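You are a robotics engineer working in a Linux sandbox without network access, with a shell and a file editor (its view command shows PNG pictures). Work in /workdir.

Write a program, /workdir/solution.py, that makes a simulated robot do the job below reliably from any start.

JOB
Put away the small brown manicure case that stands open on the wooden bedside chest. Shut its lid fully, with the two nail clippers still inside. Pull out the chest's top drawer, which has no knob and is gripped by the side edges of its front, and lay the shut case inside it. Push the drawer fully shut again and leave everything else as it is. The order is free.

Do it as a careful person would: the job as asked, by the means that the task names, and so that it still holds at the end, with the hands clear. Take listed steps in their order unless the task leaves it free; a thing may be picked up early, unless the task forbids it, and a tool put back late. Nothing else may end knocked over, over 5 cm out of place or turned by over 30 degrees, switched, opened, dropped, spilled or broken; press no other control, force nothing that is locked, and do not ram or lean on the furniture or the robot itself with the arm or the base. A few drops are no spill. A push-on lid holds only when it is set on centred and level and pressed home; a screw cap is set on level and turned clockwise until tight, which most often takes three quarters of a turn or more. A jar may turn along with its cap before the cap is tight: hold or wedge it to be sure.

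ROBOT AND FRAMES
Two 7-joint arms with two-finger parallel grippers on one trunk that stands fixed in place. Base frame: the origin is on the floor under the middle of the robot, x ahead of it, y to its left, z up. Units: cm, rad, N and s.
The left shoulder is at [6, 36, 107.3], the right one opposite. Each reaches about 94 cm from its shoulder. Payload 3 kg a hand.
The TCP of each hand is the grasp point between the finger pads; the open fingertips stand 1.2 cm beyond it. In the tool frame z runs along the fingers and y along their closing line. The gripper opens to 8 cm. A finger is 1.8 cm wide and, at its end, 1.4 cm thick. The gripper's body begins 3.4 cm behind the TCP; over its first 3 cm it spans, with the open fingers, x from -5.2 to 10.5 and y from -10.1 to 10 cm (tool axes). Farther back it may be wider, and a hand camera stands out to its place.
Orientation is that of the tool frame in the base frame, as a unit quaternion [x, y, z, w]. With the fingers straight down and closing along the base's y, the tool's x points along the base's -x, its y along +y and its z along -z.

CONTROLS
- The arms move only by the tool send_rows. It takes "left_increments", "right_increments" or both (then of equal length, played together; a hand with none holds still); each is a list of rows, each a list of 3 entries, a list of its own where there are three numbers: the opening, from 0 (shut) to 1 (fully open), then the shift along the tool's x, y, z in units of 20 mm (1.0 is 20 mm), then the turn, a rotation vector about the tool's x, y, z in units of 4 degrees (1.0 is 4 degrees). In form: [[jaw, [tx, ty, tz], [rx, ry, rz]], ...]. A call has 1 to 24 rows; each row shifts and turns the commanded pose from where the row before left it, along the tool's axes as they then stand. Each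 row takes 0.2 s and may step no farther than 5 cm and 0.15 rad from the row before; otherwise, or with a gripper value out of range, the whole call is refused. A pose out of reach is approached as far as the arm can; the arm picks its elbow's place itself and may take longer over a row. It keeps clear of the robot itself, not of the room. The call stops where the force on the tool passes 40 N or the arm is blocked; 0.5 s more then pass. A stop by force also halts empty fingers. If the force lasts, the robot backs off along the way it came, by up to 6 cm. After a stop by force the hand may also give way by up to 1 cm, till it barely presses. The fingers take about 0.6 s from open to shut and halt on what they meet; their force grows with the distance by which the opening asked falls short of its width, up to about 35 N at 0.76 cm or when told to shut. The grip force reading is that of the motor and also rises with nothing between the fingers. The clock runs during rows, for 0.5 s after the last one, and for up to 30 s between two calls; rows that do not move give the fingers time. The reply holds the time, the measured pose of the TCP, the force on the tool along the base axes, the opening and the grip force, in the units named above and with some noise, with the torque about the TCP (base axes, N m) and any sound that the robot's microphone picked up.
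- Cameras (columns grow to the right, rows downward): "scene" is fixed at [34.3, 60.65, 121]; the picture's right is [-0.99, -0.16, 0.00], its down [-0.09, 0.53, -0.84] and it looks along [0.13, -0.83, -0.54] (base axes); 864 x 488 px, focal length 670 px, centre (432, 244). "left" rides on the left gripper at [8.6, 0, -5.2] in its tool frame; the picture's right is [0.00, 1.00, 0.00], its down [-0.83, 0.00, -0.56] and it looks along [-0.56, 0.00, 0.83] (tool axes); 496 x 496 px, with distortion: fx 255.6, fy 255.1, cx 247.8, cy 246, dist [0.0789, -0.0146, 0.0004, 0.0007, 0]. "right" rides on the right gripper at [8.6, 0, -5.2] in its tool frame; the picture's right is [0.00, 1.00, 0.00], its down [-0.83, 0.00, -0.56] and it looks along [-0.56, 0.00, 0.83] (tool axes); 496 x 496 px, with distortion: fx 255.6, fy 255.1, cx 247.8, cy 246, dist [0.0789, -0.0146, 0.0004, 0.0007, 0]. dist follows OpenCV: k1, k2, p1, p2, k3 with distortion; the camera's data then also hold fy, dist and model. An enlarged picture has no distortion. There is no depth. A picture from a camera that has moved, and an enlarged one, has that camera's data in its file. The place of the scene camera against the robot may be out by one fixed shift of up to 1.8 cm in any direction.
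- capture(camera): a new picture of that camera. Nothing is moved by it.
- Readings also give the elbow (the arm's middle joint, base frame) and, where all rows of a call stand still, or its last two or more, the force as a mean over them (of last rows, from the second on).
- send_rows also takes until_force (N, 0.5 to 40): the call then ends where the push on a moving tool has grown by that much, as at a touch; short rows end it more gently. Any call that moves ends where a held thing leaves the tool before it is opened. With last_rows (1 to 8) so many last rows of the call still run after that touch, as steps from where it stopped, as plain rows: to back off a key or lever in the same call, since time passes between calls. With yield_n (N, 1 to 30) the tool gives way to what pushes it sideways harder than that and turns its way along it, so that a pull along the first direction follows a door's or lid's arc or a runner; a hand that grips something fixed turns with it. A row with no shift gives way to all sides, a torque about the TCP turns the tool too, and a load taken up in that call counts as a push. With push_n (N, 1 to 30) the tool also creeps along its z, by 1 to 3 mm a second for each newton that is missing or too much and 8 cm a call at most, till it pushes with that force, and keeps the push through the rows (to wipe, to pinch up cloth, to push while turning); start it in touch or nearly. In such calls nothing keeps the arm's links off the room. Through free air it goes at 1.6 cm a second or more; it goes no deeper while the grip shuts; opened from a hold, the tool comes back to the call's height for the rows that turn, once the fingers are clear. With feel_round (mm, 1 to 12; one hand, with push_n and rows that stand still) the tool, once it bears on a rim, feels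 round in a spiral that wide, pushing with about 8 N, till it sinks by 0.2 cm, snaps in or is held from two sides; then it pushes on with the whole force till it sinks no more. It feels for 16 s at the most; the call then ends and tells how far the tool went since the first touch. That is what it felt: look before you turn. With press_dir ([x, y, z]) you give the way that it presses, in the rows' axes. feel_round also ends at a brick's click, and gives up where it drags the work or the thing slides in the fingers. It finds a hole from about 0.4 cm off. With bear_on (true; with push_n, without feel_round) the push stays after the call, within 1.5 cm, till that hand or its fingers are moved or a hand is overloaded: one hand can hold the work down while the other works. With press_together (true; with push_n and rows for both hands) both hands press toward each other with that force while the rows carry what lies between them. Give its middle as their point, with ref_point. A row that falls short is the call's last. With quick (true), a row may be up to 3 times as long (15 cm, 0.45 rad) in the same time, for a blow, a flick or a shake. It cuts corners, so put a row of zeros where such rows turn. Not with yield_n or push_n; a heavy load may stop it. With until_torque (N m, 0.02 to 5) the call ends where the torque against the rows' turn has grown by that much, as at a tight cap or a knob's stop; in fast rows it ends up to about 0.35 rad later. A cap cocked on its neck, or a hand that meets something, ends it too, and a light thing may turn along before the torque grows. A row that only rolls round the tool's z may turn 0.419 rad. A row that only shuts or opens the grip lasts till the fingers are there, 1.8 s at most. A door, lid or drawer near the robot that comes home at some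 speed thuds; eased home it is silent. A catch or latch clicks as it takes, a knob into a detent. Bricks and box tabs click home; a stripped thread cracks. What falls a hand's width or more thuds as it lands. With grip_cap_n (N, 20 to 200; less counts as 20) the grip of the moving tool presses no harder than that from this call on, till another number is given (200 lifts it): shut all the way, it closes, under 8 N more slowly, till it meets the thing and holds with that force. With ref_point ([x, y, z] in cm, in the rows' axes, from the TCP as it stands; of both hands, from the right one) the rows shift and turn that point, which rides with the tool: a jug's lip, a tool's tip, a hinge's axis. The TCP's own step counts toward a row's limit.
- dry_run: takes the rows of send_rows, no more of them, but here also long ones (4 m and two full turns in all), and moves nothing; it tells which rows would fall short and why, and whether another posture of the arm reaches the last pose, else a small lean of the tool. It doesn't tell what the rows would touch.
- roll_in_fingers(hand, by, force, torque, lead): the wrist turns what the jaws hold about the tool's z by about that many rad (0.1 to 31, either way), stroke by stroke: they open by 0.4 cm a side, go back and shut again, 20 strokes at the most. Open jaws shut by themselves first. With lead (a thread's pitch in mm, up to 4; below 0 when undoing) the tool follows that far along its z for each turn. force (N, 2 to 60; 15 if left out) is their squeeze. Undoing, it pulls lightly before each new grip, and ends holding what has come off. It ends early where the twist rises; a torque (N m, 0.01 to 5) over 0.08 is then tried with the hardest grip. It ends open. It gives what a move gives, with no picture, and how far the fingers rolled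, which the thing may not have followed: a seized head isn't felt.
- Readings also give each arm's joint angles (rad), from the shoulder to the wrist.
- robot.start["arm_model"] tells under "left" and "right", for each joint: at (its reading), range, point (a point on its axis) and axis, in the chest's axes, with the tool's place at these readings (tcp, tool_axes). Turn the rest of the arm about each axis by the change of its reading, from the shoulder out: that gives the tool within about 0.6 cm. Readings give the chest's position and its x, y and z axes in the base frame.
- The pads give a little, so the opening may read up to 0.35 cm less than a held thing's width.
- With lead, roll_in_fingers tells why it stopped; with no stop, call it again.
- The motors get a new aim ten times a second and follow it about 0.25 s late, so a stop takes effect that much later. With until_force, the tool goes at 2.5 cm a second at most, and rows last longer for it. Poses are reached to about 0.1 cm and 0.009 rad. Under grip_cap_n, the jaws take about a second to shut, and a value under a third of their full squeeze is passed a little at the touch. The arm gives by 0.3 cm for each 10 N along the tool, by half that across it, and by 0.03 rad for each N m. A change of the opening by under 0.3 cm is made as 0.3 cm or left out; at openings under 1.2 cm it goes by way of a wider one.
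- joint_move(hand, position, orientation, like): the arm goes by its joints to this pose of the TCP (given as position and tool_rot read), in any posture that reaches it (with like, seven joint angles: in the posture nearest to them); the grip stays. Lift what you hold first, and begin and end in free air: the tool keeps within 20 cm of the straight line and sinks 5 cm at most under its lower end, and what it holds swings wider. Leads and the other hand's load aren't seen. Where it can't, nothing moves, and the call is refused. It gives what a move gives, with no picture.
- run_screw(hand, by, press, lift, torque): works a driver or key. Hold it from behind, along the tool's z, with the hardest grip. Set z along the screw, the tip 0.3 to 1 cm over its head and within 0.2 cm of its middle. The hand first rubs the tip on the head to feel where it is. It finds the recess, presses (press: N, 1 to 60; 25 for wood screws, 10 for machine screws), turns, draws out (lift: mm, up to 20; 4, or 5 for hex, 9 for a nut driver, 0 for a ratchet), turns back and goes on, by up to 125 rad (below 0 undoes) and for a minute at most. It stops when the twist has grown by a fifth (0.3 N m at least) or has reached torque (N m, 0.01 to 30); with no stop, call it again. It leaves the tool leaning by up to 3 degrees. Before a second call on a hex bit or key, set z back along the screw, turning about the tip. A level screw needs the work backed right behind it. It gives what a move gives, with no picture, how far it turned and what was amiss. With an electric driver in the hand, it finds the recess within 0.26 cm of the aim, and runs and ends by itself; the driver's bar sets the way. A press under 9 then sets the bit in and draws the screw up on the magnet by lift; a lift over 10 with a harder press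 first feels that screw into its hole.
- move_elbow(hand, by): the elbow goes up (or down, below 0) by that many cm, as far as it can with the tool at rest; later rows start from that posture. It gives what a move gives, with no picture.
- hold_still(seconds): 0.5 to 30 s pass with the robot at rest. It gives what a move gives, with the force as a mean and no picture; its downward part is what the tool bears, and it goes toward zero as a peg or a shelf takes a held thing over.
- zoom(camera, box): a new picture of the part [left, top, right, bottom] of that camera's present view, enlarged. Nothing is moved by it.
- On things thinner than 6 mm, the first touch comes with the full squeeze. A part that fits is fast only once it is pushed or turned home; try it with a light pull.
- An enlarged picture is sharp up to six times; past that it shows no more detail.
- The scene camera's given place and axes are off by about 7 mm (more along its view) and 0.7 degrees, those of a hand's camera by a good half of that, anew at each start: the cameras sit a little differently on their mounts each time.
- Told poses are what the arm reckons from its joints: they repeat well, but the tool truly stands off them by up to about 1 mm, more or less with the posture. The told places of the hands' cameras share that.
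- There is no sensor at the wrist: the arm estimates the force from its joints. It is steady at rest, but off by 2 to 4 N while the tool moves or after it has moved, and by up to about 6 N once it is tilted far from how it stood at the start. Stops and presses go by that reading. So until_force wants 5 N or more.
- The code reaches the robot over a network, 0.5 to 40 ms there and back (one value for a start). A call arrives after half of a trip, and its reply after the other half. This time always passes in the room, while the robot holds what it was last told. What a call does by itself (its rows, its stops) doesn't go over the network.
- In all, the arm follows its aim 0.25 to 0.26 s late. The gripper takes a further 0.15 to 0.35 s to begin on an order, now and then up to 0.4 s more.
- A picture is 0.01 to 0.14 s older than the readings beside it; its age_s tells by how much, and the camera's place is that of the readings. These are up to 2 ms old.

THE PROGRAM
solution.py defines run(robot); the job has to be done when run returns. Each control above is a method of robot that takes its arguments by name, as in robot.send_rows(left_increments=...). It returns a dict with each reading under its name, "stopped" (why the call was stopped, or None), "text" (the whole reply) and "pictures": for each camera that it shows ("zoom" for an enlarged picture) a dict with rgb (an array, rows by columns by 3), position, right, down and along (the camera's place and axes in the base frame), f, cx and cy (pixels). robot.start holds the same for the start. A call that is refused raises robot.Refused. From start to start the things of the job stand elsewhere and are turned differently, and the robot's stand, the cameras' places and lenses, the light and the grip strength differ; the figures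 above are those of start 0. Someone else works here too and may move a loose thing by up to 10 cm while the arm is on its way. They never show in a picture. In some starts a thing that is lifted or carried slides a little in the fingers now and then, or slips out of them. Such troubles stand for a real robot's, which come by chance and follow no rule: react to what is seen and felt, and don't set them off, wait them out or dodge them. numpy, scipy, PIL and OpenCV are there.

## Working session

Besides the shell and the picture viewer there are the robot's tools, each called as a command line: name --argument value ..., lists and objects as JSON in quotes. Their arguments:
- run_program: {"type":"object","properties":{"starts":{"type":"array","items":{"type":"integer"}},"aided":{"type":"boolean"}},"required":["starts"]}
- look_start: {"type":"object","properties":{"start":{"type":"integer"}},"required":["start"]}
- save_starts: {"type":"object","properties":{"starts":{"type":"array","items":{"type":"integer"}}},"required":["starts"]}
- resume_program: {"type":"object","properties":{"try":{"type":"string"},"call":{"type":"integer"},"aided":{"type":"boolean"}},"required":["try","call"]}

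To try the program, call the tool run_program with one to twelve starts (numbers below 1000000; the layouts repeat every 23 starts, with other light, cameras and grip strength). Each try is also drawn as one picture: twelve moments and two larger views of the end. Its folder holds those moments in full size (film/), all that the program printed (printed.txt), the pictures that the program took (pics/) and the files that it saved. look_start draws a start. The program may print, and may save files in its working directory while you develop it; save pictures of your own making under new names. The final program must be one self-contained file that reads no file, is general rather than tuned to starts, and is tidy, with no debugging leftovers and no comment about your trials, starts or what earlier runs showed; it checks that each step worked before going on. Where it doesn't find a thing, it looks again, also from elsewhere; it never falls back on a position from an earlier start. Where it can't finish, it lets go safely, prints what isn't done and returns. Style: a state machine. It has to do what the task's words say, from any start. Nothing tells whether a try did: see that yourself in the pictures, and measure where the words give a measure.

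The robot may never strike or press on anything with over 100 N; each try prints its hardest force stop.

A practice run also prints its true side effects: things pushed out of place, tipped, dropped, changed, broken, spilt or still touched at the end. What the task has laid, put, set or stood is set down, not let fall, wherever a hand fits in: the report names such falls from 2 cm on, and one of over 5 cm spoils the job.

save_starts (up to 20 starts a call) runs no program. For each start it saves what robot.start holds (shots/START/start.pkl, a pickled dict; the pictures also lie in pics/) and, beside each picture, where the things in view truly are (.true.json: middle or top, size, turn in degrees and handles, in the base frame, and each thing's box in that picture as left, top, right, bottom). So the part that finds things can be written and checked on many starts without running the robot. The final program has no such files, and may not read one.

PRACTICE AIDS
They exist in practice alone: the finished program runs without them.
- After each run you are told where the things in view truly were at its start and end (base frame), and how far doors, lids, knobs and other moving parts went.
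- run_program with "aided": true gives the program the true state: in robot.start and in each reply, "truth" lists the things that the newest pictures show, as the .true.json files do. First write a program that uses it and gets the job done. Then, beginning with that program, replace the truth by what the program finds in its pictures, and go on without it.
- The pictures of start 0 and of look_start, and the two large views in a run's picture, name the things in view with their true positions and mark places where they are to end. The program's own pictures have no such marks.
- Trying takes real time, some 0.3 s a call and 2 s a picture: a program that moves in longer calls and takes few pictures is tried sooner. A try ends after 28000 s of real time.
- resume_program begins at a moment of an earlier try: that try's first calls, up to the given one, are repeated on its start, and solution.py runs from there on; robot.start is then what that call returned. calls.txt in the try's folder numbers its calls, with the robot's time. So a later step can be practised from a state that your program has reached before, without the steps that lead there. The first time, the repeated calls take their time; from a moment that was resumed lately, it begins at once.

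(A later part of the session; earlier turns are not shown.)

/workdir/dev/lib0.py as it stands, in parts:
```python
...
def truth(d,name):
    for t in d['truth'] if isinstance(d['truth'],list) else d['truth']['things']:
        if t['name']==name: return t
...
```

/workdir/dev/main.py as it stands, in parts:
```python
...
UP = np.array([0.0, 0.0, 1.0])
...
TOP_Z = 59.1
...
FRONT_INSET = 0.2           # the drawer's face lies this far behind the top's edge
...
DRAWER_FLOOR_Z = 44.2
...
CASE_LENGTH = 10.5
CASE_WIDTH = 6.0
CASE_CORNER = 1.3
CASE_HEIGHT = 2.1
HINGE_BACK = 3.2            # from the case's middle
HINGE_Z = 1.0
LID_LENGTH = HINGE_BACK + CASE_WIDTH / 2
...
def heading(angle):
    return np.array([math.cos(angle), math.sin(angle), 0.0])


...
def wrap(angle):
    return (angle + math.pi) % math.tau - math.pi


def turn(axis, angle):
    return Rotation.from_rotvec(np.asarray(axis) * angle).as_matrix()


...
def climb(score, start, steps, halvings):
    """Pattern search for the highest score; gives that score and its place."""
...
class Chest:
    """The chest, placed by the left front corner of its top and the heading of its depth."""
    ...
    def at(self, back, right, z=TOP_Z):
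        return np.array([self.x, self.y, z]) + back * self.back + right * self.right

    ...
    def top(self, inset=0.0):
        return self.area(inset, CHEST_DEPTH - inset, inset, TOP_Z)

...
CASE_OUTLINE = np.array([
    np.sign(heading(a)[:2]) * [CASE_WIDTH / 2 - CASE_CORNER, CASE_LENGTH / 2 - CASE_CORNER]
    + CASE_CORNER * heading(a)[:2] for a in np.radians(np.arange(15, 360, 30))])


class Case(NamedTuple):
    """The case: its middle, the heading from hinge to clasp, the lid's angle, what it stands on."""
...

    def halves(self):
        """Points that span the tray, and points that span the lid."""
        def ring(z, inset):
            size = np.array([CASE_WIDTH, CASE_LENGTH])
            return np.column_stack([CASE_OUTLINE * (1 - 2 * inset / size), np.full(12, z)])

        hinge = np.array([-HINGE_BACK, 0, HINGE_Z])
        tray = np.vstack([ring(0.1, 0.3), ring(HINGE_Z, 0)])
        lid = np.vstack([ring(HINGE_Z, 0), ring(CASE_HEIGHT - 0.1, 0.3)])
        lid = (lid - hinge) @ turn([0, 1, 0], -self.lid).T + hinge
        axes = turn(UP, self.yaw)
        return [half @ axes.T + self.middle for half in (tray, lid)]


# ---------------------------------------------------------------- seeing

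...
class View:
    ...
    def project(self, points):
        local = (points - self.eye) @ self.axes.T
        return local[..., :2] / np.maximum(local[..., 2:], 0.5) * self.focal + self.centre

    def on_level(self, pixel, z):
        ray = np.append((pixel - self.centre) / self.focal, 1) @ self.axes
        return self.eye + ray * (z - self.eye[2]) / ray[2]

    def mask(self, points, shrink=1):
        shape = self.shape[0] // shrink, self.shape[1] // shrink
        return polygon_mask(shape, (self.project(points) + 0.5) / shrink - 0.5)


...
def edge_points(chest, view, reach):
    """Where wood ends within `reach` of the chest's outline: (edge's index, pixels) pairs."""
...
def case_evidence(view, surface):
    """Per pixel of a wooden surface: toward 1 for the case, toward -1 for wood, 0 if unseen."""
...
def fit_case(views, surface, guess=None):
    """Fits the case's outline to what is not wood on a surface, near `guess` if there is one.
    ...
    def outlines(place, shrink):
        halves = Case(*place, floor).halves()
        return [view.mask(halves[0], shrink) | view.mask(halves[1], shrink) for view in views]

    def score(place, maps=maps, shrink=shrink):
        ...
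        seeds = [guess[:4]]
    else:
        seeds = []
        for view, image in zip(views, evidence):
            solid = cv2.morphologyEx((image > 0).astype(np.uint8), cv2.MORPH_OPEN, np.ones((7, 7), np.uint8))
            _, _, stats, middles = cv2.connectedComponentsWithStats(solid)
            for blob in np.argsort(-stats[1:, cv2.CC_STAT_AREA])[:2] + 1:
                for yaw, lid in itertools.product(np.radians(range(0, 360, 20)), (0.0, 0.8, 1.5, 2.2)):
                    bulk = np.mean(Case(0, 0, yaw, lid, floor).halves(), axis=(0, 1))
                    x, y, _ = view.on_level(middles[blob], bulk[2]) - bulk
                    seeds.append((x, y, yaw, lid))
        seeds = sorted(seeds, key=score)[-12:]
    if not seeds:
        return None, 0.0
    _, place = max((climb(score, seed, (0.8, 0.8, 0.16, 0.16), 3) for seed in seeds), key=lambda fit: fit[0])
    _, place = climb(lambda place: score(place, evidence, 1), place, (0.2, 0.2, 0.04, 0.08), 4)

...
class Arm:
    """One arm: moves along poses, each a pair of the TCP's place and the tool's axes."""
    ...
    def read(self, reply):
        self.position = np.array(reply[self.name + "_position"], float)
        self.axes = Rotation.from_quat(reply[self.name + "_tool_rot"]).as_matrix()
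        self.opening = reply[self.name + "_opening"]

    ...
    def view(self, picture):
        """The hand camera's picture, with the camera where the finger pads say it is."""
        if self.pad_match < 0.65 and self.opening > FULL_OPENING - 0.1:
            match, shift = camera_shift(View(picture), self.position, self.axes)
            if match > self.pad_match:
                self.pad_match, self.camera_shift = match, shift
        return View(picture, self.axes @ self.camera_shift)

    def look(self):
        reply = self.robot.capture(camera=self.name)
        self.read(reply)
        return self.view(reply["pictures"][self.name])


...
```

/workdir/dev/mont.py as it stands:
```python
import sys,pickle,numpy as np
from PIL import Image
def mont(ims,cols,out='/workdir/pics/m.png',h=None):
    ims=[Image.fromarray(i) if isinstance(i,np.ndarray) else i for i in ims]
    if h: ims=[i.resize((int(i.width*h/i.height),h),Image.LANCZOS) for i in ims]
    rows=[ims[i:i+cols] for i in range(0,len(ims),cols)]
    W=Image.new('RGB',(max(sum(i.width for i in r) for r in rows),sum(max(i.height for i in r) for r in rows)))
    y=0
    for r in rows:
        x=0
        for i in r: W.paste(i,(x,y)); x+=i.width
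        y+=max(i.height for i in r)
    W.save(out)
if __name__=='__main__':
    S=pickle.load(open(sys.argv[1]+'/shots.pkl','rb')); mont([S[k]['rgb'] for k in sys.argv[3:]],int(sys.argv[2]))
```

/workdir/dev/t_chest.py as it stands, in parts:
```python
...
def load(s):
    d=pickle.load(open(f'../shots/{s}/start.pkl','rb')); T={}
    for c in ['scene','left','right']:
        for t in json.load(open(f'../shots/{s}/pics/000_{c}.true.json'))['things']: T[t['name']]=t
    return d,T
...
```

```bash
                arm.travel((edge - 4.5 * self.chest.right, axes))
                if self.pulled < 4:
                    arm.set_jaws(EDGE_OPENING)
                arm.move((edge, axes), step=0.5, until_force=10)
                self.pinch_edge()
            try:
                if goal:
                    arm.move((home - min(goal, self.pulled + 1.5) * back, axes), step=0.3)
                    arm.move((home - goal * back, axes), step=1)
                else:
                    arm.move((home - min(self.pulled, 2) * back, axes), step=1)
                    arm.feel((home - arm.aim[0]) + 0.4 * back, 10, step=0.15)
            finally:
                self.pulled = max(0.0, (home - arm.position) @ back)
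            if arm.opening < FRONT_THICKNESS - 0.4:
                raise Setback("the drawer's edge slipped from the fingers")
        finally:
            self.leave_edge()
        return self.inspect if goal else None

    def grasp_pose(self, case):
        """A pose across the case, beside its clasp button; None if the arm can't take one."""
        arm, bearing = self.arm, self.arm.bearing(case.middle)
        poses = []
        for quarter, side in itertools.product((1, -1), (-1, 1)):
            yaw = case.yaw + quarter * math.pi / 2
            point = case.middle + side * CLASP_OFFSET * heading(yaw) + (FINGERTIP + 0.35) * UP
            axes = self.fitting_axes([point], yaw)
            if axes is None or abs(wrap(yaw - bearing)) > 1.75:
                continue
            if case.floor == TOP_Z or self.drawer_clearance(point, axes) > 0.3:
                poses.append((point, axes))
        return min(poses, key=lambda pose: np.linalg.norm(pose[0] - arm.shoulder), default=None)

    def holds_case(self):
        return CASE_WIDTH - 0.6 < self.arm.opening < CASE_WIDTH + 1.2

    def pick_case(self):
        """Takes the shut case across its width and lifts it just clear."""
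        arm = self.arm
        grasp = self.grasp_pose(self.case)
        if grasp is None:
            return self.drag_case if self.case.floor == TOP_Z else self.shut_drawer
        arm.travel((grasp[0] + 8 * UP, grasp[1]))
        self.case = self.confirm_case()._replace(lid=0.0)
        point, axes = self.grasp_pose(self.case) or grasp
        self.laid = False
        try:
            arm.move((point + 3.5 * UP, axes), step=1.5)
            arm.move((point, axes), step=0.4, until_force=8)
            arm.set_jaws(0)
            if not self.holds_case():
                raise Setback("the case is not between the fingers")
        except Setback:
            arm.set_jaws(FULL_OPENING)
            raise
        return self.lay_case

    def lay_case(self):
        """Carries the case low over top and drawer, and lets go once it bears on the drawer's floor."""
        arm, chest, case = self.arm, self.chest, self.case
        point, axes = arm.aim
        swing = wrap(chest.yaw - math.atan2(-axes[1, 0], -axes[0, 0]))
        goal_axes = turn(UP, swing) @ axes
        height = point[2] - case.floor
        goal = max((chest.at(back, CHEST_WIDTH / 2, DRAWER_FLOOR_Z + height) for back in np.arange(-PULL, 0, 0.5)),
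                   key=lambda goal: self.drawer_clearance(goal, goal_axes))
        lifted = point + 2.5 * UP
        over_goal = goal + UP * (lifted[2] - goal[2])
        try:
            arm.move((lifted, axes), step=0.8)
            for pose in ((over_goal, goal_axes), (goal + 3 * UP, goal_axes)):
                if not self.holds_case():
                    raise Setback("the case slipped from the fingers")
                arm.move(pose, step=2, swing=0.1)
            if not self.holds_case():
                raise Setback("the case slipped from the fingers")
            self.laid = arm.feel(-3.8 * UP, 7)
        except Setback:
            self.case = None
            if self.holds_case():
                arm.feel(-UP * (arm.position[2] - goal[2] + 0.5), 7, step=0.4)
            raise
        finally:
            arm.set_jaws(FULL_OPENING)
        x, y, _ = goal + turn(UP, swing) @ (case.middle - point)
        self.case = Case(x, y, case.yaw + swing, 0.0, DRAWER_FLOOR_Z)
        arm.shift(3 * UP, step=1)
        return self.inspect

    def shut_drawer(self):
        """Eases the drawer home by its edge."""
        self.slide_drawer(0)
        if self.pulled > 0.2:
            raise Setback("the drawer did not go home")
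        return None

    def finish(self):
        """Takes the hands clear and tells what is left undone."""
        for arm in sorted(self.arms, key=lambda arm: arm is not self.arm):
            try:
                self.park(arm)
            except (Setback, self.robot.Refused) as trouble:
                print(f"finish: {trouble}")
        undone = [text for text, done in (
            ("the lid is not shut", self.pressed),
            ("the case has not been laid in the drawer", self.laid),
            ("the drawer is not shut", self.pulled <= 0.2)) if not done]
        print("Not done: " + "; ".join(undone) if undone else "The shut case lies in the shut drawer.")


def run(robot):
    Job(robot).run()
E
cat > dbg.py <<'E'


# ======================= DEBUG =======================
import pickle as _pk, time as _time
np.set_printoptions(precision=2,suppress=True,linewidth=200)
_T={}; _LOG=[]; _OUT=open('log.txt','w') if False else None
def _p(*a): _LINES.append(' '.join(str(x) for x in a))
_LINES=[]
class _R:
    def __init__(s,r): s._r=r; s.start=r.start; s.Refused=r.Refused; s.n=0; s._t(r.start)
    def _t(s,d):
        for t in d.get('truth',[]) or []: _T[t['name']]=t
    def __getattr__(s,name):
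        f=getattr(s._r,name)
        def g(**k):
            d=f(**k); s.n+=1; s._t(d)
            if name=='capture':
                c=k['camera']; _LOG.append(dict(n=s.n,cam=c,pic=d['pictures'][c],pos=d.get(c+'_position'),rot=d.get(c+'_tool_rot'),truth=dict(_T)))
                _p(s.n,'capture',c)
            elif name=='send_rows':
                h='left' if 'left_increments' in k else 'right'
                ex=[l[:110] for l in d['text'].split('\n') if not l.startswith(('left','right','chest','time_s'))]
                _p(s.n,'t',d['time_s'],h,len(k[h+'_increments']),{a:b for a,b in k.items() if 'incr' not in a} or '',d[h+'_position'],'F',d[h+'_force'],'o',d[h+'_opening'],'q',np.array(d[h+'_joint angles']),'el',np.round(d[h+'_elbow']),ex or '')
            else: _p(s.n,name,d['text'][:300])
            return d
        return g
def _truecase():
    c=_T.get('manicure case'); l=_T.get('brown manicure case lid')
    return c and l and (c['centre'],c['yaw']-90,l['now'],c.get('tilt'))
_fit_case0=fit_case
def fit_case(views,surface,guess=None):
    t=_time.time(); c,o=_fit_case0(views,surface,guess); tc=_truecase(); e=''
    if c and tc: e='ERR %.2f %.2f yaw %.1f lid %.1f'%(c.x-tc[0][0],c.y-tc[0][1],(math.degrees(c.yaw)-tc[1]+90)%180-90,math.degrees(c.lid)-tc[2])
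    _p('  CASE n=%d'%len(views),c and '%.2f %.2f yaw %.1f lid %.1f z %.1f'%(c.x,c.y,math.degrees(c.yaw),math.degrees(c.lid),c.floor),'iou %.3f'%o,e,'(%.1fs)'%(_time.time()-t)); return c,o
_fit_chest0=fit_chest
def fit_chest(chest,views,*a):
    c,e=_fit_chest0(chest,views,*a); d=_T.get('bedside chest top drawer'); er=''
    if d:
        yaw=math.atan2(-d['axis'][1],-d['axis'][0]); h=np.array(d['handles'][0])+heading(yaw)*d['now']; v=c.at(0,0)-h
        er='ERR back %.2f right %.2f yaw %.2f'%(v@heading(yaw)+0.8+FRONT_INSET,v@heading(yaw-math.pi/2),math.degrees(c.yaw-yaw))
    _p('  CHEST n=%d'%len(views),'%.2f %.2f %.2f'%(c.x,c.y,math.degrees(c.yaw)),e,er); return c,e
_cs0=camera_shift
def camera_shift(*a):
    r=_cs0(*a); _p('  CAL %.2f'%r[0],r[1]); return r
def _wrap(name):
    f=getattr(Job,name)
    def g(self):
        _p('STATE',name)
        try: return f(self)
        except Exception as e: _p('  EXC',repr(e)); raise
    g.__name__=name; setattr(Job,name,g)
for _n in list(Job.TRIES)+['finish']: _wrap(_n)
_run0=run
def run(robot):
    _LOG.clear(); _LINES.clear(); _T.clear()
    try: _run0(_R(robot))
    finally:
        open('log.txt','w').write('\n'.join(_LINES)+'\n')
        _pk.dump(dict(start={k:v for k,v in robot.start.items()},log=_LOG),open('log.pkl','wb'))
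E
cat main.py dbg.py > ../solution.py; python3 -c "import main"; df -h /workdir | tail -1
```

```text
/dev/vda        252G  1.6G   80G   2% /
```

run_program --starts '[0]' --aided true

```text
start 0: the program crashed; ended at 7 s after 3 calls; force stops 0; side effects: none; picture: runs/006_start0/film.png
truly, at the start (base frame, cm): brown manicure case lid middle [70.2, -23.9, 63.4], turned to 85.1 degrees (shut 0.0, open 180.0); bedside chest top drawer middle [78.9, -25.1, 47.0], slid to 0.0 (shut 0.0, open 33.0); manicure case middle [72.1, -26.9, 59.6], turned 32.0 degrees; drawer lock middle [61.4, -45.9, 52.9], turned to -0.0 degrees (shut 0.0, open 90.0); brown set large clipper elastic middle [71.6, -28.8, 59.7], slid to 0.24 (shut 0.0, open 0.6); large nail clipper middle [71.4, -28.9, 59.5], turned 32.0 degrees; brown set large nail clipper lever middle [71.9, -28.6, 59.8], turned to -0.0 degrees (shut 0.0, open 174.0); brown set large nail clipper jaw middle [71.8, -28.7, 59.7], turned to -0.0 degrees (shut 0.0, open 2.0); brown set small clipper elastic middle [70.1, -26.5, 59.7], slid to 0.24 (shut 0.0, open 0.6); brown set spare elastic middle [70.8, -27.6, 59.4], slid to -0.0 (shut 0.0, open 0.6); brown set small nail clipper lever middle [70.5, -26.3, 59.8], turned to -0.0 degrees (shut 0.0, open 174.0); brown set small nail clipper jaw middle [70.4, -26.4, 59.7], turned to -0.0 degrees (shut 0.0, open 2.0); brown case clasp button middle [73.7, -29.6, 59.9], slid to -0.0 (shut 0.0, open 0.2)
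truly, at the end (base frame, cm): brown manicure case lid middle [70.2, -23.9, 63.4], turned to 85.1 degrees (shut 0.0, open 180.0); bedside chest top drawer middle [78.9, -25.1, 47.0], slid to 0.0 (shut 0.0, open 33.0); manicure case middle [72.1, -26.9, 59.6], turned 32.0 degrees; brown case clasp button middle [73.7, -29.6, 59.9], slid to -0.0 (shut 0.0, open 0.2); brown set large nail clipper lever middle [71.9, -28.6, 59.8], turned to -0.0 degrees (shut 0.0, open 174.0); brown set large nail clipper jaw middle [71.8, -28.7, 59.7], turned to -0.0 degrees (shut 0.0, open 2.0); brown set large clipper elastic middle [71.6, -28.8, 59.7], slid to 0.24 (shut 0.0, open 0.6); brown set small clipper elastic middle [70.1, -26.5, 59.7], slid to 0.24 (shut 0.0, open 0.6); brown set spare elastic middle [70.8, -27.6, 59.4], slid to -0.0 (shut 0.0, open 0.6); large nail clipper middle [71.4, -28.9, 59.5], turned 32.0 degrees; ear pick middle [85.6, -28.5, 59.2], turned -105.0 degrees
truly, parts that move: brown manicure case lid turns from 0 (shut) to 180 (open) degrees: 85.1 at the start, 85.1 to 85.1 on the way, 85.1 at the end; bedside chest top drawer slides from 0 (shut) to 330 (open) mm: 0 at the start, 0 to 0 on the way, 0 at the end; drawer lock turns from 0 (shut) to 90 (open) degrees: -0 at the start, -0 to -0 on the way, -0 at the end; brown set large clipper elastic slides from 0 (shut) to 6 (open) mm: 2.4 at the start, 2.4 to 2.4 on the way, 2.4 at the end; brown set large nail clipper lever turns from 0 (shut) to 174 (open) degrees: -0 at the start, -0 to -0 on the way, -0 at the end; brown set large nail clipper jaw turns from 0 (shut) to 2 (open) degrees: -0 at the start, -0 to -0 on the way, -0 at the end; brown set small clipper elastic slides from 0 (shut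) to 6 (open) mm: 2.4 at the start, 2.4 to 2.4 on the way, 2.4 at the end; brown set spare elastic slides from 0 (shut) to 6 (open) mm: -0 at the start, -0 to -0 on the way, -0 at the end
Traceback (most recent call last):
  File "solution.py", line 974, in run
    try: _run0(_R(robot))
         ~~~~~^^^^^^^^^^^
  File "solution.py", line 918, in run
    Job(robot).run()
    ~~~~~~~~~~~~~~^^
  File "solution.py", line 545, in run
    state = state()
  File "solution.py", line 967, in g
    try: return f(self)
                ~^^^^^^
  File "solution.py", line 652, in survey
    views = self.top_views(8 + 4 * self.tries["survey"])
  File "solution.py", line 605, in top_views
    return [self.look_from(point, swing) for swing in (-1.2, 1.2)]
            ~~~~~~~~~~~~~~^^^^^^^^^^^^^^
  File "solution.py", line 600, in look_from
    return arm.look()
           ~~~~~~~~^^
  File "solution.py", line 514, in look
    self.read(reply)
    ~~~~~~~~~^^^^^^^
  File "solution.py", line 425, in read
    self.position = np.array(reply[self.name + "_position"], float)
                             ~~~~~^^^^^^^^^^^^^^^^^^^^^^^^^
KeyError: 'right_position'
```

```bash
cd /workdir/dev; python3 - <<'E'
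s=open('main.py').read()
s=s.replace("""        reply = self.robot.capture(camera=self.name)
        self.read(reply)
        return self.view(reply["pictures"][self.name])
""","""        return self.view(self.robot.capture(camera=self.name)["pictures"][self.name])
""")
open('main.py','w').write(s)
s=open('dbg.py').read()
s=s.replace("pos=d.get(c+'_position'),rot=d.get(c+'_tool_rot')","pos=s.last.get(c+'_position'),rot=s.last.get(c+'_tool_rot')").replace("s.n=0;","s.n=0; s.last=r.start;").replace("            elif name=='send_rows':\n","            elif name=='send_rows':\n                s.last=d\n")
open('dbg.py','w').write(s)
E
cat main.py dbg.py > ../solution.py; wc -l main.py
```

```text
916 main.py
```

run_program --starts '[0]' --aided true

```text
start 0: the program ran to its end; ended at 105 s after 62 calls; force stops 0; side effects: none; picture: runs/007_start0/film.png
truly, at the start (base frame, cm): brown manicure case lid middle [70.2, -23.9, 63.4], turned to 85.1 degrees (shut 0.0, open 180.0); bedside chest top drawer middle [78.9, -25.1, 47.0], slid to 0.0 (shut 0.0, open 33.0); manicure case middle [72.1, -26.9, 59.6], turned 32.0 degrees; drawer lock middle [61.4, -45.9, 52.9], turned to -0.0 degrees (shut 0.0, open 90.0); brown set large clipper elastic middle [71.6, -28.8, 59.7], slid to 0.24 (shut 0.0, open 0.6); large nail clipper middle [71.4, -28.9, 59.5], turned 32.0 degrees; brown set large nail clipper lever middle [71.9, -28.6, 59.8], turned to -0.0 degrees (shut 0.0, open 174.0); brown set large nail clipper jaw middle [71.8, -28.7, 59.7], turned to -0.0 degrees (shut 0.0, open 2.0); brown set small clipper elastic middle [70.1, -26.5, 59.7], slid to 0.24 (shut 0.0, open 0.6); brown set spare elastic middle [70.8, -27.6, 59.4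], slid to -0.0 (shut 0.0, open 0.6); brown set small nail clipper lever middle [70.5, -26.3, 59.8], turned to -0.0 degrees (shut 0.0, open 174.0); brown set small nail clipper jaw middle [70.4, -26.4, 59.7], turned to -0.0 degrees (shut 0.0, open 2.0); brown case clasp button middle [73.7, -29.6, 59.9], slid to -0.0 (shut 0.0, open 0.2)
truly, at the end (base frame, cm): brown manicure case lid middle [72.1, -26.8, 60.9], turned to 1.0 degrees (shut 0.0, open 180.0); bedside chest top drawer middle [78.9, -25.1, 47.0], slid to 0.0 (shut 0.0, open 33.0); manicure case middle [72.1, -26.8, 59.6], turned 32.0 degrees
truly, parts that move: brown manicure case lid turns from 0 (shut) to 180 (open) degrees: 85.1 at the start, -0 to 85.1 on the way, 1 at the end; bedside chest top drawer slides from 0 (shut) to 330 (open) mm: 0 at the start, 0 to 0 on the way, 0 at the end; drawer lock turns from 0 (shut) to 90 (open) degrees: -0 at the start, -0 to -0 on the way, -0 at the end; brown set large clipper elastic slides from 0 (shut) to 6 (open) mm: 2.4 at the start, 2.4 to 2.4 on the way, 2.4 at the end; brown set large nail clipper lever turns from 0 (shut) to 174 (open) degrees: -0 at the start, -0 to -0 on the way, -0 at the end; brown set large nail clipper jaw turns from 0 (shut) to 2 (open) degrees: -0 at the start, -0 to -0 on the way, -0 at the end; brown set small clipper elastic slides from 0 (shut) to 6 (open) mm: 2.4 at the start, 2.4 to 2.4 on the way, 2.4 at the end; brown set spare elastic slides from 0 (shut) to 6 (open) mm: -0 at the start, -0 to -0 on the way, -0 at the end
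Not done: the case has not been laid in the drawer
```

```bash
cd /workdir/runs/007_start0; cut -c1-230 log.txt
```

```text
  CAL 0.73 [0.08 0.2  0.55]
  CAL 0.81 [-0.01  0.1  -0.1 ]
STATE survey
1 t 3.6 left 12  [39.98, 35.99, 92.35] F [-0.6, 0.7, 1.9] o 8.0 q [ 0.1  -0.37 -0.12  2.9  -0.07  0.61  0.05] el [  2.  37. 140.] 
2 t 7.0 right 11  [74.41, -26.14, 83.07] F [1.6, -0.4, 0.8] o 8.0 q [ 0.26  0.74 -0.13  1.62  0.13  0.79  1.13] el [ 33. -30. 125.] 
3 capture right
4 t 13.0 right 23  [74.36, -26.1, 83.14] F [1.6, 0.8, 0.0] o 8.0 q [-0.12  0.77  0.31  1.61 -0.29  0.81 -1.03] el [ 34. -37. 125.] 
5 capture right
  CHEST n=2 60.08 -2.37 -0.91 {0, 1, 2, 3} ERR back 0.28 right -0.13 yaw -0.91
  CASE n=2 72.04 -27.21 yaw 300.6 lid 88.2 z 59.1 iou 0.900 ERR -0.06 -0.31 yaw -1.4 lid 3.1 (0.2s)
STATE inspect
6 t 16.2 right 8  [72.02, -27.19, 73.06] F [1.7, 2.4, -0.6] o 8.0 q [-0.01  0.89  0.15  1.67 -0.21  0.6  -0.48] el [ 36. -35. 121.] 
7 capture right
8 t 19.2 right 12  [72.03, -27.24, 73.13] F [0.7, 1.9, -0.5] o 8.0 q [ 0.2   0.88 -0.07  1.67  0.1   0.59  0.53] el [ 35. -31. 121.] 
9 capture right
  CASE n=2 72.13 -27.23 yaw 300.0 lid 87.1 z 59.1 iou 0.925 ERR 0.03 -0.33 yaw -2.0 lid 2.0 (0.2s)
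STATE shut_lid
10 t 21.4 right 7  [72.12, -27.25, 73.06] F [1.0, 0.7, 1.4] o 8.0 q [ 0.1   0.88  0.03  1.67 -0.05  0.59  0.04] el [ 36. -33. 121.] 
11 capture right
  CASE n=1 72.21 -27.08 yaw 301.1 lid 85.9 z 59.1 iou 0.949 ERR 0.11 -0.18 yaw -0.9 lid 0.8 (0.0s)
12 t 23.0 right 5  [68.7, -21.33, 70.12] F [2.1, -1.6, 0.7] o 0.0 q [ 0.2   0.9   0.03  1.74 -0.06  0.51  0.14] el [ 35. -30. 120.] 
13 t 28.3 right 24 {'until_force': 9} [72.1, -26.93, 64.89] F [0.8, 0.7, 0.2] o 0.0 q [ 0.11  1.08  0.03  1.54 -0.06  0.52  0.05] el [ 38. -32. 115.] 
14 t 29.6 right 4 {'until_force': 9} [72.68, -28.01, 63.88] F [1.1, 1.5, 0.4] o 0.0 q [ 0.09  1.12  0.03  1.5  -0.06  0.53  0.03] el [ 38. -33. 114.] 
15 t 32.5 right 13 {'until_force': 10} [72.73, -28.01, 62.41] F [2.1, 0.8, 0.5] o 0.0 q [ 0.09  1.16  0.03  1.46 -0.06  0.52  0.03] el [ 38. -33. 112.] ['heard: click', 'stopped in row 12 (right hand): the force on the tool change
16 t 33.4 right 1  [72.67, -28.02, 65.38] F [0.1, 1.0, -0.2] o 0.0 q [ 0.09  1.08  0.03  1.53 -0.06  0.54  0.03] el [ 38. -33. 115.] 
STATE inspect
17 t 35.9 right 10  [72.06, -27.31, 73.04] F [2.5, 1.0, -0.4] o 7.97 q [-0.02  0.89  0.15  1.67 -0.2   0.6  -0.48] el [ 36. -35. 121.] 
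18 capture right
19 t 38.9 right 12  [72.08, -27.26, 73.07] F [1.5, 0.1, 1.5] o 7.97 q [ 0.2   0.88 -0.07  1.67  0.1   0.58  0.53] el [ 35. -31. 121.] 
20 capture right
  CASE n=2 71.91 -27.01 yaw 300.5 lid 10.3 z 59.1 iou 0.934 ERR -0.19 -0.11 yaw -1.5 lid 9.3 (0.2s)
STATE shut_lid
21 t 41.3 right 8  [71.84, -27.06, 73.03] F [1.6, 0.7, -0.3] o 7.97 q [ 0.1   0.88  0.04  1.68 -0.05  0.58  0.03] el [ 35. -33. 121.] 
22 capture right
  CASE n=1 71.98 -27.01 yaw 301.4 lid 10.3 z 59.1 iou 0.933 ERR -0.12 -0.11 yaw -0.6 lid 9.3 (0.0s)
23 t 42.7 right 4  [72.43, -27.89, 68.33] F [1.5, 1.9, -0.7] o 0.0 q [ 0.09  1.    0.04  1.6  -0.05  0.54  0.02] el [ 37. -33. 117.] 
24 t 45.0 right 9 {'until_force': 9} [72.44, -27.89, 63.93] F [0.5, 1.0, 0.7] o 0.0 q [ 0.09  1.11  0.03  1.52 -0.05  0.51  0.02] el [ 38. -33. 114.] 
25 t 48.0 right 13 {'until_force': 10} [72.52, -27.89, 62.43] F [1.6, 1.6, 0.0] o 0.0 q [ 0.09  1.15  0.03  1.48 -0.05  0.5   0.02] el [ 38. -33. 113.] ['stopped in row 12 (right hand): the force on the tool changed by as much as 
26 t 48.8 right 1  [72.46, -27.87, 65.35] F [3.0, 0.5, 0.2] o 0.0 q [ 0.09  1.07  0.03  1.55 -0.05  0.52  0.02] el [ 38. -33. 115.] 
STATE inspect
27 t 51.4 right 10  [71.89, -27.02, 73.07] F [1.4, -0.3, -0.5] o 7.97 q [-0.01  0.89  0.15  1.67 -0.2   0.6  -0.48] el [ 36. -35. 121.] 
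28 capture right
29 t 54.5 right 13  [71.89, -26.95, 73.1] F [1.1, 0.5, 0.8] o 7.97 q [ 0.2   0.88 -0.07  1.67  0.11  0.6   0.53] el [ 35. -31. 121.] 
30 capture right
  CASE n=2 71.89 -27.00 yaw 301.1 lid 10.9 z 59.1 iou 0.934 ERR -0.11 -0.10 yaw -0.9 lid 9.9 (0.2s)
STATE shut_lid
31 t 56.9 right 8  [71.91, -26.99, 73.11] F [1.7, -0.2, 0.2] o 7.97 q [ 0.1   0.88  0.04  1.68 -0.05  0.59  0.02] el [ 35. -33. 121.] 
32 capture right
  CASE n=1 71.92 -27.00 yaw 301.7 lid 12.0 z 59.1 iou 0.930 ERR -0.08 -0.10 yaw -0.3 lid 11.0 (0.0s)
33 t 58.8 right 4  [72.43, -27.87, 68.42] F [1.6, 1.2, -1.3] o 0.0 q [ 0.09  1.    0.04  1.59 -0.05  0.56  0.01] el [ 37. -33. 118.] 
34 t 61.3 right 10 {'until_force': 9} [72.42, -27.84, 63.96] F [1.8, 0.3, 1.1] o 0.0 q [ 0.09  1.11  0.04  1.51 -0.05  0.53  0.01] el [ 38. -33. 114.] 
35 t 64.2 right 13 {'until_force': 10} [72.44, -27.85, 62.4] F [1.5, -0.2, 0.8] o 0.0 q [ 0.09  1.15  0.03  1.48 -0.05  0.52  0.01] el [ 38. -33. 113.] ['stopped in row 12 (right hand): the force on the tool changed by as much as 
36 t 65.1 right 1  [72.42, -27.85, 65.35] F [1.6, 2.1, 1.7] o 0.0 q [ 0.09  1.07  0.04  1.54 -0.05  0.53  0.01] el [ 38. -33. 115.] 
STATE inspect
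37 t 67.5 right 9  [71.87, -26.98, 73.07] F [3.3, 0.7, -1.9] o 8.0 q [ 0.    0.89  0.14  1.68 -0.2   0.6  -0.47] el [ 36. -35. 121.] 
38 capture right
39 t 70.4 right 12  [71.87, -27.05, 73.03] F [2.0, -0.7, -1.3] o 8.0 q [ 0.21  0.88 -0.07  1.68  0.11  0.58  0.53] el [ 35. -30. 121.] 
40 capture right
  CASE n=2 71.94 -27.05 yaw 120.9 lid 10.9 z 59.1 iou 0.929 ERR -0.06 -0.15 yaw -1.1 lid 9.9 (0.2s)
STATE shut_lid
41 t 72.6 right 7  [71.91, -27.05, 73.02] F [2.4, 0.0, -0.2] o 8.0 q [ 0.1   0.88  0.03  1.68 -0.05  0.58  0.03] el [ 35. -33. 121.] 
42 capture right
  CASE n=1 71.94 -27.05 yaw 121.8 lid 10.9 z 59.1 iou 0.925 ERR -0.06 -0.15 yaw -0.2 lid 9.9 (0.0s)
43 t 74.0 right 4  [71.41, -26.13, 68.45] F [2.0, -0.5, 0.2] o 0.0 q [ 0.12  0.98  0.03  1.63 -0.05  0.53  0.05] el [ 37. -32. 118.] 
44 t 76.5 right 10 {'until_force': 9} [71.45, -26.13, 63.94] F [1.8, 2.0, -1.0] o 0.0 q [ 0.12  1.09  0.03  1.55 -0.05  0.49  0.05] el [ 38. -32. 114.] 
45 t 79.4 right 13 {'until_force': 10} [71.46, -26.15, 62.42] F [2.1, 0.6, -0.2] o 0.0 q [ 0.12  1.13  0.03  1.52 -0.05  0.49  0.05] el [ 38. -32. 113.] ['stopped in row 12 (right hand): the force on the tool changed by as much as
46 t 80.1 right 1  [71.34, -26.18, 65.34] F [0.3, 0.5, -0.2] o 0.0 q [ 0.12  1.05  0.03  1.58 -0.05  0.5   0.05] el [ 37. -32. 116.] 
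STATE inspect
47 t 82.7 right 10  [71.87, -27.11, 73.04] F [1.4, 0.1, -0.1] o 8.0 q [-0.01  0.89  0.15  1.68 -0.2   0.59 -0.48] el [ 36. -35. 121.] 
48 capture right
49 t 85.6 right 12  [71.84, -27.14, 73.05] F [1.9, 1.7, -0.4] o 8.0 q [ 0.2   0.88 -0.07  1.68  0.11  0.58  0.53] el [ 35. -31. 121.] 
50 capture right
  CASE n=2 71.97 -26.95 yaw 301.1 lid 10.3 z 59.1 iou 0.933 ERR -0.13 -0.15 yaw -0.9 lid 9.3 (0.2s)
STATE shut_lid
51 t 88.0 right 8  [71.91, -27.01, 73.08] F [0.7, 1.8, 0.1] o 8.0 q [ 0.1   0.88  0.03  1.68 -0.05  0.59  0.03] el [ 35. -33. 121.] 
52 capture right
  CASE n=1 71.99 -26.97 yaw 301.1 lid 12.0 z 59.1 iou 0.932 ERR -0.11 -0.17 yaw -0.9 lid 11.0 (0.0s)
53 t 89.4 right 4  [72.38, -27.87, 68.38] F [1.4, 0.9, 1.0] o 0.0 q [ 0.09  1.    0.03  1.59 -0.05  0.56  0.01] el [ 37. -33. 117.] 
54 t 91.7 right 9 {'until_force': 9} [72.37, -27.85, 63.88] F [2.5, 0.3, -0.5] o 0.0 q [ 0.1   1.11  0.03  1.51 -0.05  0.52  0.01] el [ 38. -33. 114.] 
55 t 94.4 right 13 {'until_force': 10} [72.46, -27.88, 62.42] F [1.8, 0.6, 2.3] o 0.0 q [ 0.1   1.15  0.03  1.48 -0.05  0.52  0.01] el [ 38. -33. 113.] ['stopped in row 11 (right hand): the force on the tool changed by as much as 
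56 t 95.3 right 1  [72.43, -27.85, 65.42] F [1.1, 0.7, -1.0] o 0.0 q [ 0.1   1.07  0.03  1.54 -0.05  0.53  0.01] el [ 37. -33. 115.] 
STATE inspect
57 t 97.7 right 9  [71.88, -26.96, 73.08] F [1.4, 0.8, -0.7] o 8.0 q [-0.    0.89  0.15  1.68 -0.2   0.59 -0.48] el [ 36. -35. 121.] 
58 capture right
59 t 100.6 right 12  [71.91, -26.97, 73.05] F [1.0, 1.1, 0.6] o 8.0 q [ 0.21  0.88 -0.08  1.67  0.11  0.59  0.53] el [ 35. -31. 121.] 
60 capture right
  CASE n=2 72.03 -26.92 yaw 301.1 lid 12.0 z 59.1 iou 0.931 ERR -0.07 -0.12 yaw -0.9 lid 11.0 (0.2s)
STATE finish
61 t 104.0 right 13  [39.8, -35.91, 92.22] F [2.2, 1.1, -0.2] o 8.0 q [ 0.09 -0.37 -0.1   2.9  -0.06  0.61  0.05] el [  2. -37. 140.] 
62 t 104.7 right 1  [40.09, -36.06, 92.34] F [1.5, 1.6, 0.0] o 8.0 q [ 0.08 -0.36 -0.1   2.89 -0.07  0.61  0.04] el [  2. -37. 140.] 
```

```bash
cd /workdir/dev; cat > ana.py <<'E'
from main import *
import main, pickle, glob
from mont import mont
np.set_printoptions(precision=2,suppress=True,linewidth=200)
class Fake:
    def __init__(s,st): s.start=st
def views(run):
    D=pickle.load(open(run+'/log.pkl','rb')); st=D['start']; arms={n:Arm(Fake(st),n) for n in ('left','right')}
    for n,a in arms.items(): a.view(st['pictures'][n])
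    out={}
    for e in D['log']:
        if e['cam']=='scene': continue
        a=arms[e['cam']]; a.position=np.array(e['pos']); a.axes=Rotation.from_quat(e['rot']).as_matrix()
        v=a.view(e['pic']); v.truth=e['truth']; v.cam=e['cam']; v.tool=(a.position,a.axes); out[e['n']]=v
    return out
def truecase(v):
    c=v.truth['manicure case']; l=v.truth['brown manicure case lid']
    f=np.array(c['centre'])-l['pivot']; yaw=math.radians(c['yaw']-90)
    if f@heading(yaw)<0: yaw+=math.pi
    return Case(c['centre'][0],c['centre'][1],yaw,math.radians(l['now']),TOP_Z if c['centre'][2]>55 else DRAWER_FLOOR_Z)
def truechest(v):
    d=v.truth['bedside chest top drawer']; yaw=math.atan2(-d['axis'][1],-d['axis'][0]); h=np.array(d['handles'][0])+heading(yaw)*(d['now']-0.8-FRONT_INSET)
    return Chest(h[0],h[1],yaw)
def draw(v,polys,k=3,half=110,centre=None,img=None,gain=1.5):
    im=np.clip((v.rgb-6)*gain,0,255).astype(np.uint8) if img is None else img
    im=cv2.resize(im,None,fx=k,fy=k,interpolation=cv2.INTER_CUBIC)
    for P in polys:
        uv=(v.project(P)+.5)*k-.5; cv2.polylines(im,[cv2.convexHull(np.round(uv).astype(np.int32))],True,(0,255,255))
    if centre is not None:
        u,w=((v.project(centre))*k).astype(int); h=half*k; im=np.pad(im,((h,h),(h,h),(0,0)))[max(w,0):max(w,0)+2*h,max(u,0):max(u,0)+2*h]
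    return im
E
python3 - <<'E'
from ana import *
V=views('../runs/007_start0'); ims=[]
for n in (9,18,20):
    v=V[n]; c=truecase(v); ims.append(draw(v,c.halves(),centre=c.middle+UP,half=100))
for n in (9,18,20):
    v=V[n]; c=truecase(v); e=case_evidence(v,truechest(v).top(0.4)); ims.append(draw(v,c.halves(),centre=c.middle+UP,half=100,img=np.repeat(((e+1)*127).astype(np.uint8)[...,None],3,2)))
mont(ims,3,h=480)
ch=truechest(V[3])
for n in (3,5):
    v=V[n]
    for i,px in edge_points(ch,v,1.5):
        P=np.array([v.on_level(p,TOP_Z) for p in px])-ch.at(0,0); b,r=P@ch.back,P@ch.right
        a,o=(r,b) if i%2==0 else (b,r); k=np.polyfit(a,o,1)
        print(n,i,len(px),'range %.0f %.0f'%(a.min(),a.max()),'mean %.2f slope %.2f deg sd %.3f'%(o.mean(),np.degrees(k[0]),np.std(o-np.polyval(k,a))))
E
```

```text
3 0 36 range 18 46 mean -0.25 slope -0.73 deg sd 0.011
3 1 52 range 2 45 mean 47.65 slope 0.74 deg sd 0.023
3 2 15 range 19 30 mean 49.23 slope -0.57 deg sd 0.014
5 0 30 range 2 33 mean -0.02 slope -0.52 deg sd 0.025
5 2 17 range 5 18 mean 49.37 slope -0.47 deg sd 0.013
5 3 39 range 2 33 mean -0.50 slope 0.45 deg sd 0.052
```

View /workdir/pics/m.png

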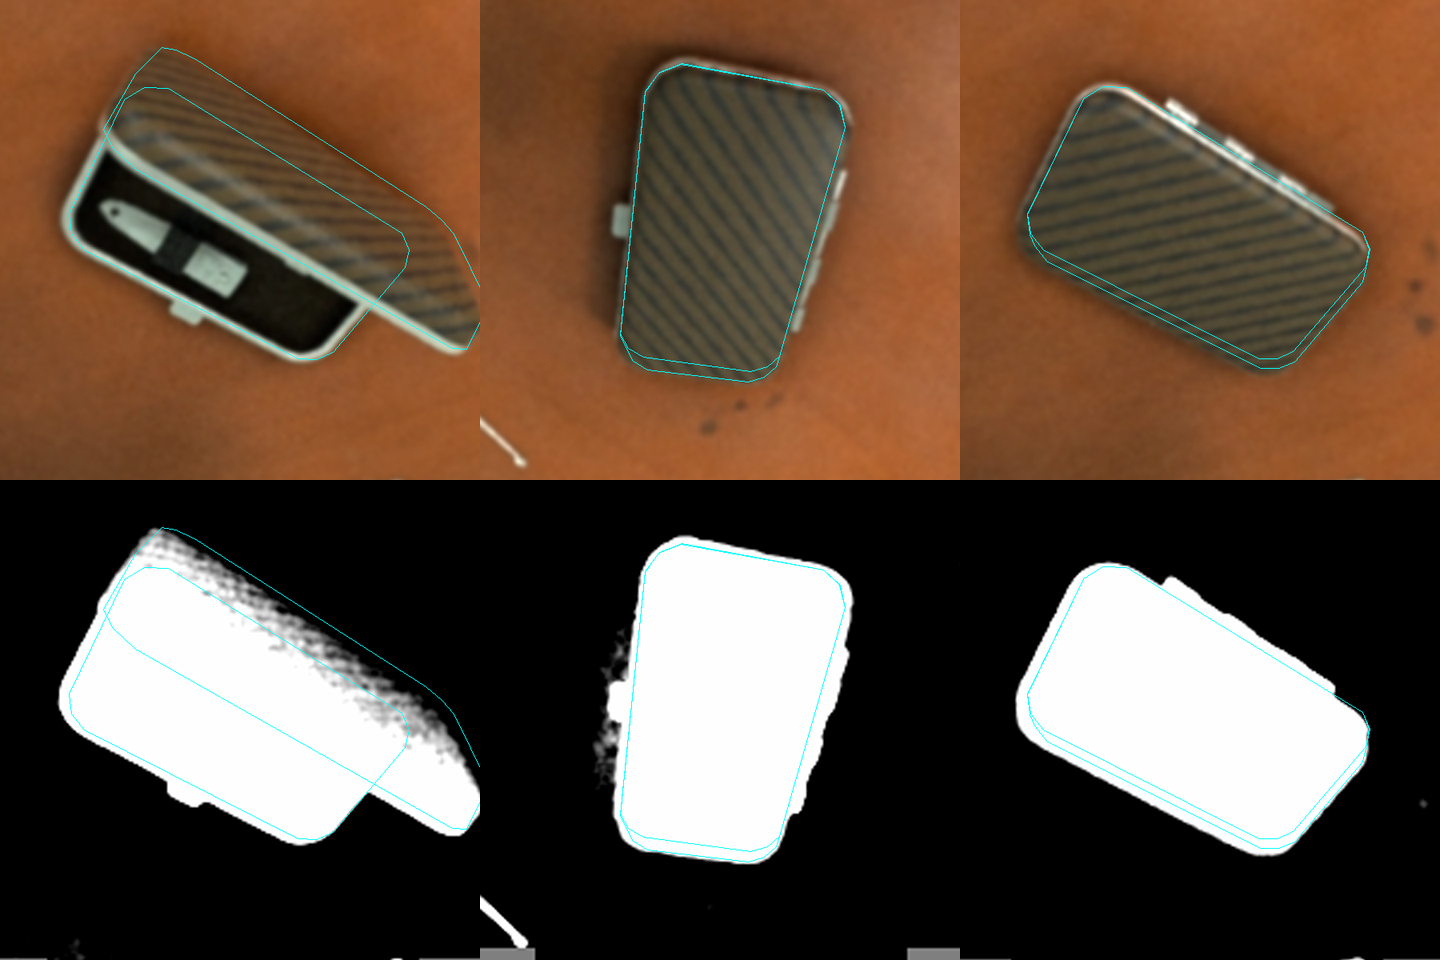

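```bash
cd /workdir/dev; python3 - <<'E'
s=open('main.py').read()
old=s[s.index("    def halves(self):"):s.index("# ---------------------------------------------------------------- seeing")]
new='''    def parts(self):
        """Points that span the tray, the lid, the hinge and the clasp button."""
        def ring(z, inset):
            size = np.array([CASE_WIDTH, CASE_LENGTH])
            return np.column_stack([CASE_OUTLINE * (1 - 2 * inset / size), np.full(len(CASE_OUTLINE), z)])

        hinge = np.array([-HINGE_BACK, 0, HINGE_Z])
        tray = np.vstack([ring(0.1, CASE_BEVEL), ring(HINGE_Z, 0)])
        lid = np.vstack([ring(HINGE_Z, 0), ring(CASE_HEIGHT, CASE_BEVEL)])
        lid = (lid - hinge) @ turn([0, 1, 0], -self.lid).T + hinge
        axes = turn(UP, self.yaw)
        return [part @ axes.T + self.middle for part in (tray, lid, HINGE_BOX, CLASP_BOX)]


'''
s=s.replace(old,new)
s=s.replace("""for a in np.radians(np.arange(15, 360, 30))])
""","""for a in np.radians(np.arange(11.25, 360, 22.5))])
HINGE_BOX = np.array(list(itertools.product((-3.4, -3.0), (-3.0, 3.0), (0.85, 1.2))))
CLASP_BOX = np.array(list(itertools.product((3.0, 3.6), (-0.55, 0.55), (0.7, 0.95))))
""").replace("CASE_HEIGHT = 2.1\n","CASE_HEIGHT = 2.1\nCASE_BEVEL = 0.2\n")
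s=s.replace("""        halves = Case(*place, floor).halves()
        return [view.mask(halves[0], shrink) | view.mask(halves[1], shrink) for view in views]
""","""        parts = Case(*place, floor).parts()
        return [np.logical_or.reduce([view.mask(part, shrink) for part in parts]) for view in views]
""").replace("np.mean(Case(0, 0, yaw, lid, floor).halves(), axis=(0, 1))","np.vstack(Case(0, 0, yaw, lid, floor).parts()[:2]).mean(axis=0)")
open('main.py','w').write(s)
E
cat > t_dims.py <<'E'
from ana import *
import sys
def setdims(L,W,r,bev):
    main.CASE_LENGTH,main.CASE_WIDTH,main.CASE_CORNER,main.CASE_BEVEL=L,W,r,bev
    main.CASE_OUTLINE=np.array([np.sign(heading(a)[:2])*[W/2-r,L/2-r]+r*heading(a)[:2] for a in np.radians(np.arange(11.25,360,22.5))])
items=[]
for run in sys.argv[1:]:
    V=views(run)
    for n,v in V.items():
        c=truecase(v)
        if c.lid<0.05 and c.floor>50 and np.linalg.norm(v.eye-c.middle)<24: items.append((v,c,case_evidence(v,truechest(v).top(0.4))))
items=items[::max(1,len(items)//8)]
def sc(v,e,pl):
    return e[np.logical_or.reduce([v.mask(p) for p in Case(*pl,0.017,TOP_Z).parts()])].sum()
dims=[10.7,6.2,1.3,0.2]
for it in range(2):
    setdims(*dims)
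    pl=[climb(lambda p:sc(v,e,p),c[:3],(.1,.1,.02),3)[1] for v,c,e in items]
    def f(d):
        setdims(*d); return sum(sc(v,e,p) for (v,c,e),p in zip(items,pl))
    _,dims=climb(f,dims,(.1,.1,.2,.1),3); print(dims)
setdims(*dims)
for v,c,e in items:
    k,o=fit_case([v],truechest(v).top(0.4)); print('%.2f %.2f %.1f lid %.1f iou %.3f'%(k.x-c.x,k.y-c.y,np.degrees(wrap(k.yaw-c.yaw)),np.degrees(k.lid),o))
E
python3 t_dims.py ../runs/007_start0
```

```text
[10.67  6.25  1.4   0.28]
[10.67  6.25  1.4   0.28]
-0.00 -0.07 -1.7 lid 0.0 iou 0.980
-0.05 -0.20 -0.8 lid 1.1 iou 0.985
0.01 -0.15 -0.6 lid 1.1 iou 0.984
0.09 -0.06 -1.6 lid 0.0 iou 0.980
0.07 -0.22 -0.9 lid 0.6 iou 0.986
0.09 -0.13 -0.5 lid 1.1 iou 0.984
0.07 -0.05 -1.4 lid 0.0 iou 0.982
0.02 -0.19 -0.9 lid 1.1 iou 0.985
0.07 -0.10 -0.9 lid 1.1 iou 0.982
0.06 -0.10 -1.7 lid 0.0 iou 0.980
-0.01 -0.28 -0.9 lid 0.0 iou 0.986
0.06 -0.21 -1.1 lid 0.6 iou 0.986
0.07 -0.13 -1.9 lid 0.0 iou 0.979
-0.01 -0.27 -1.2 lid 1.1 iou 0.984
```

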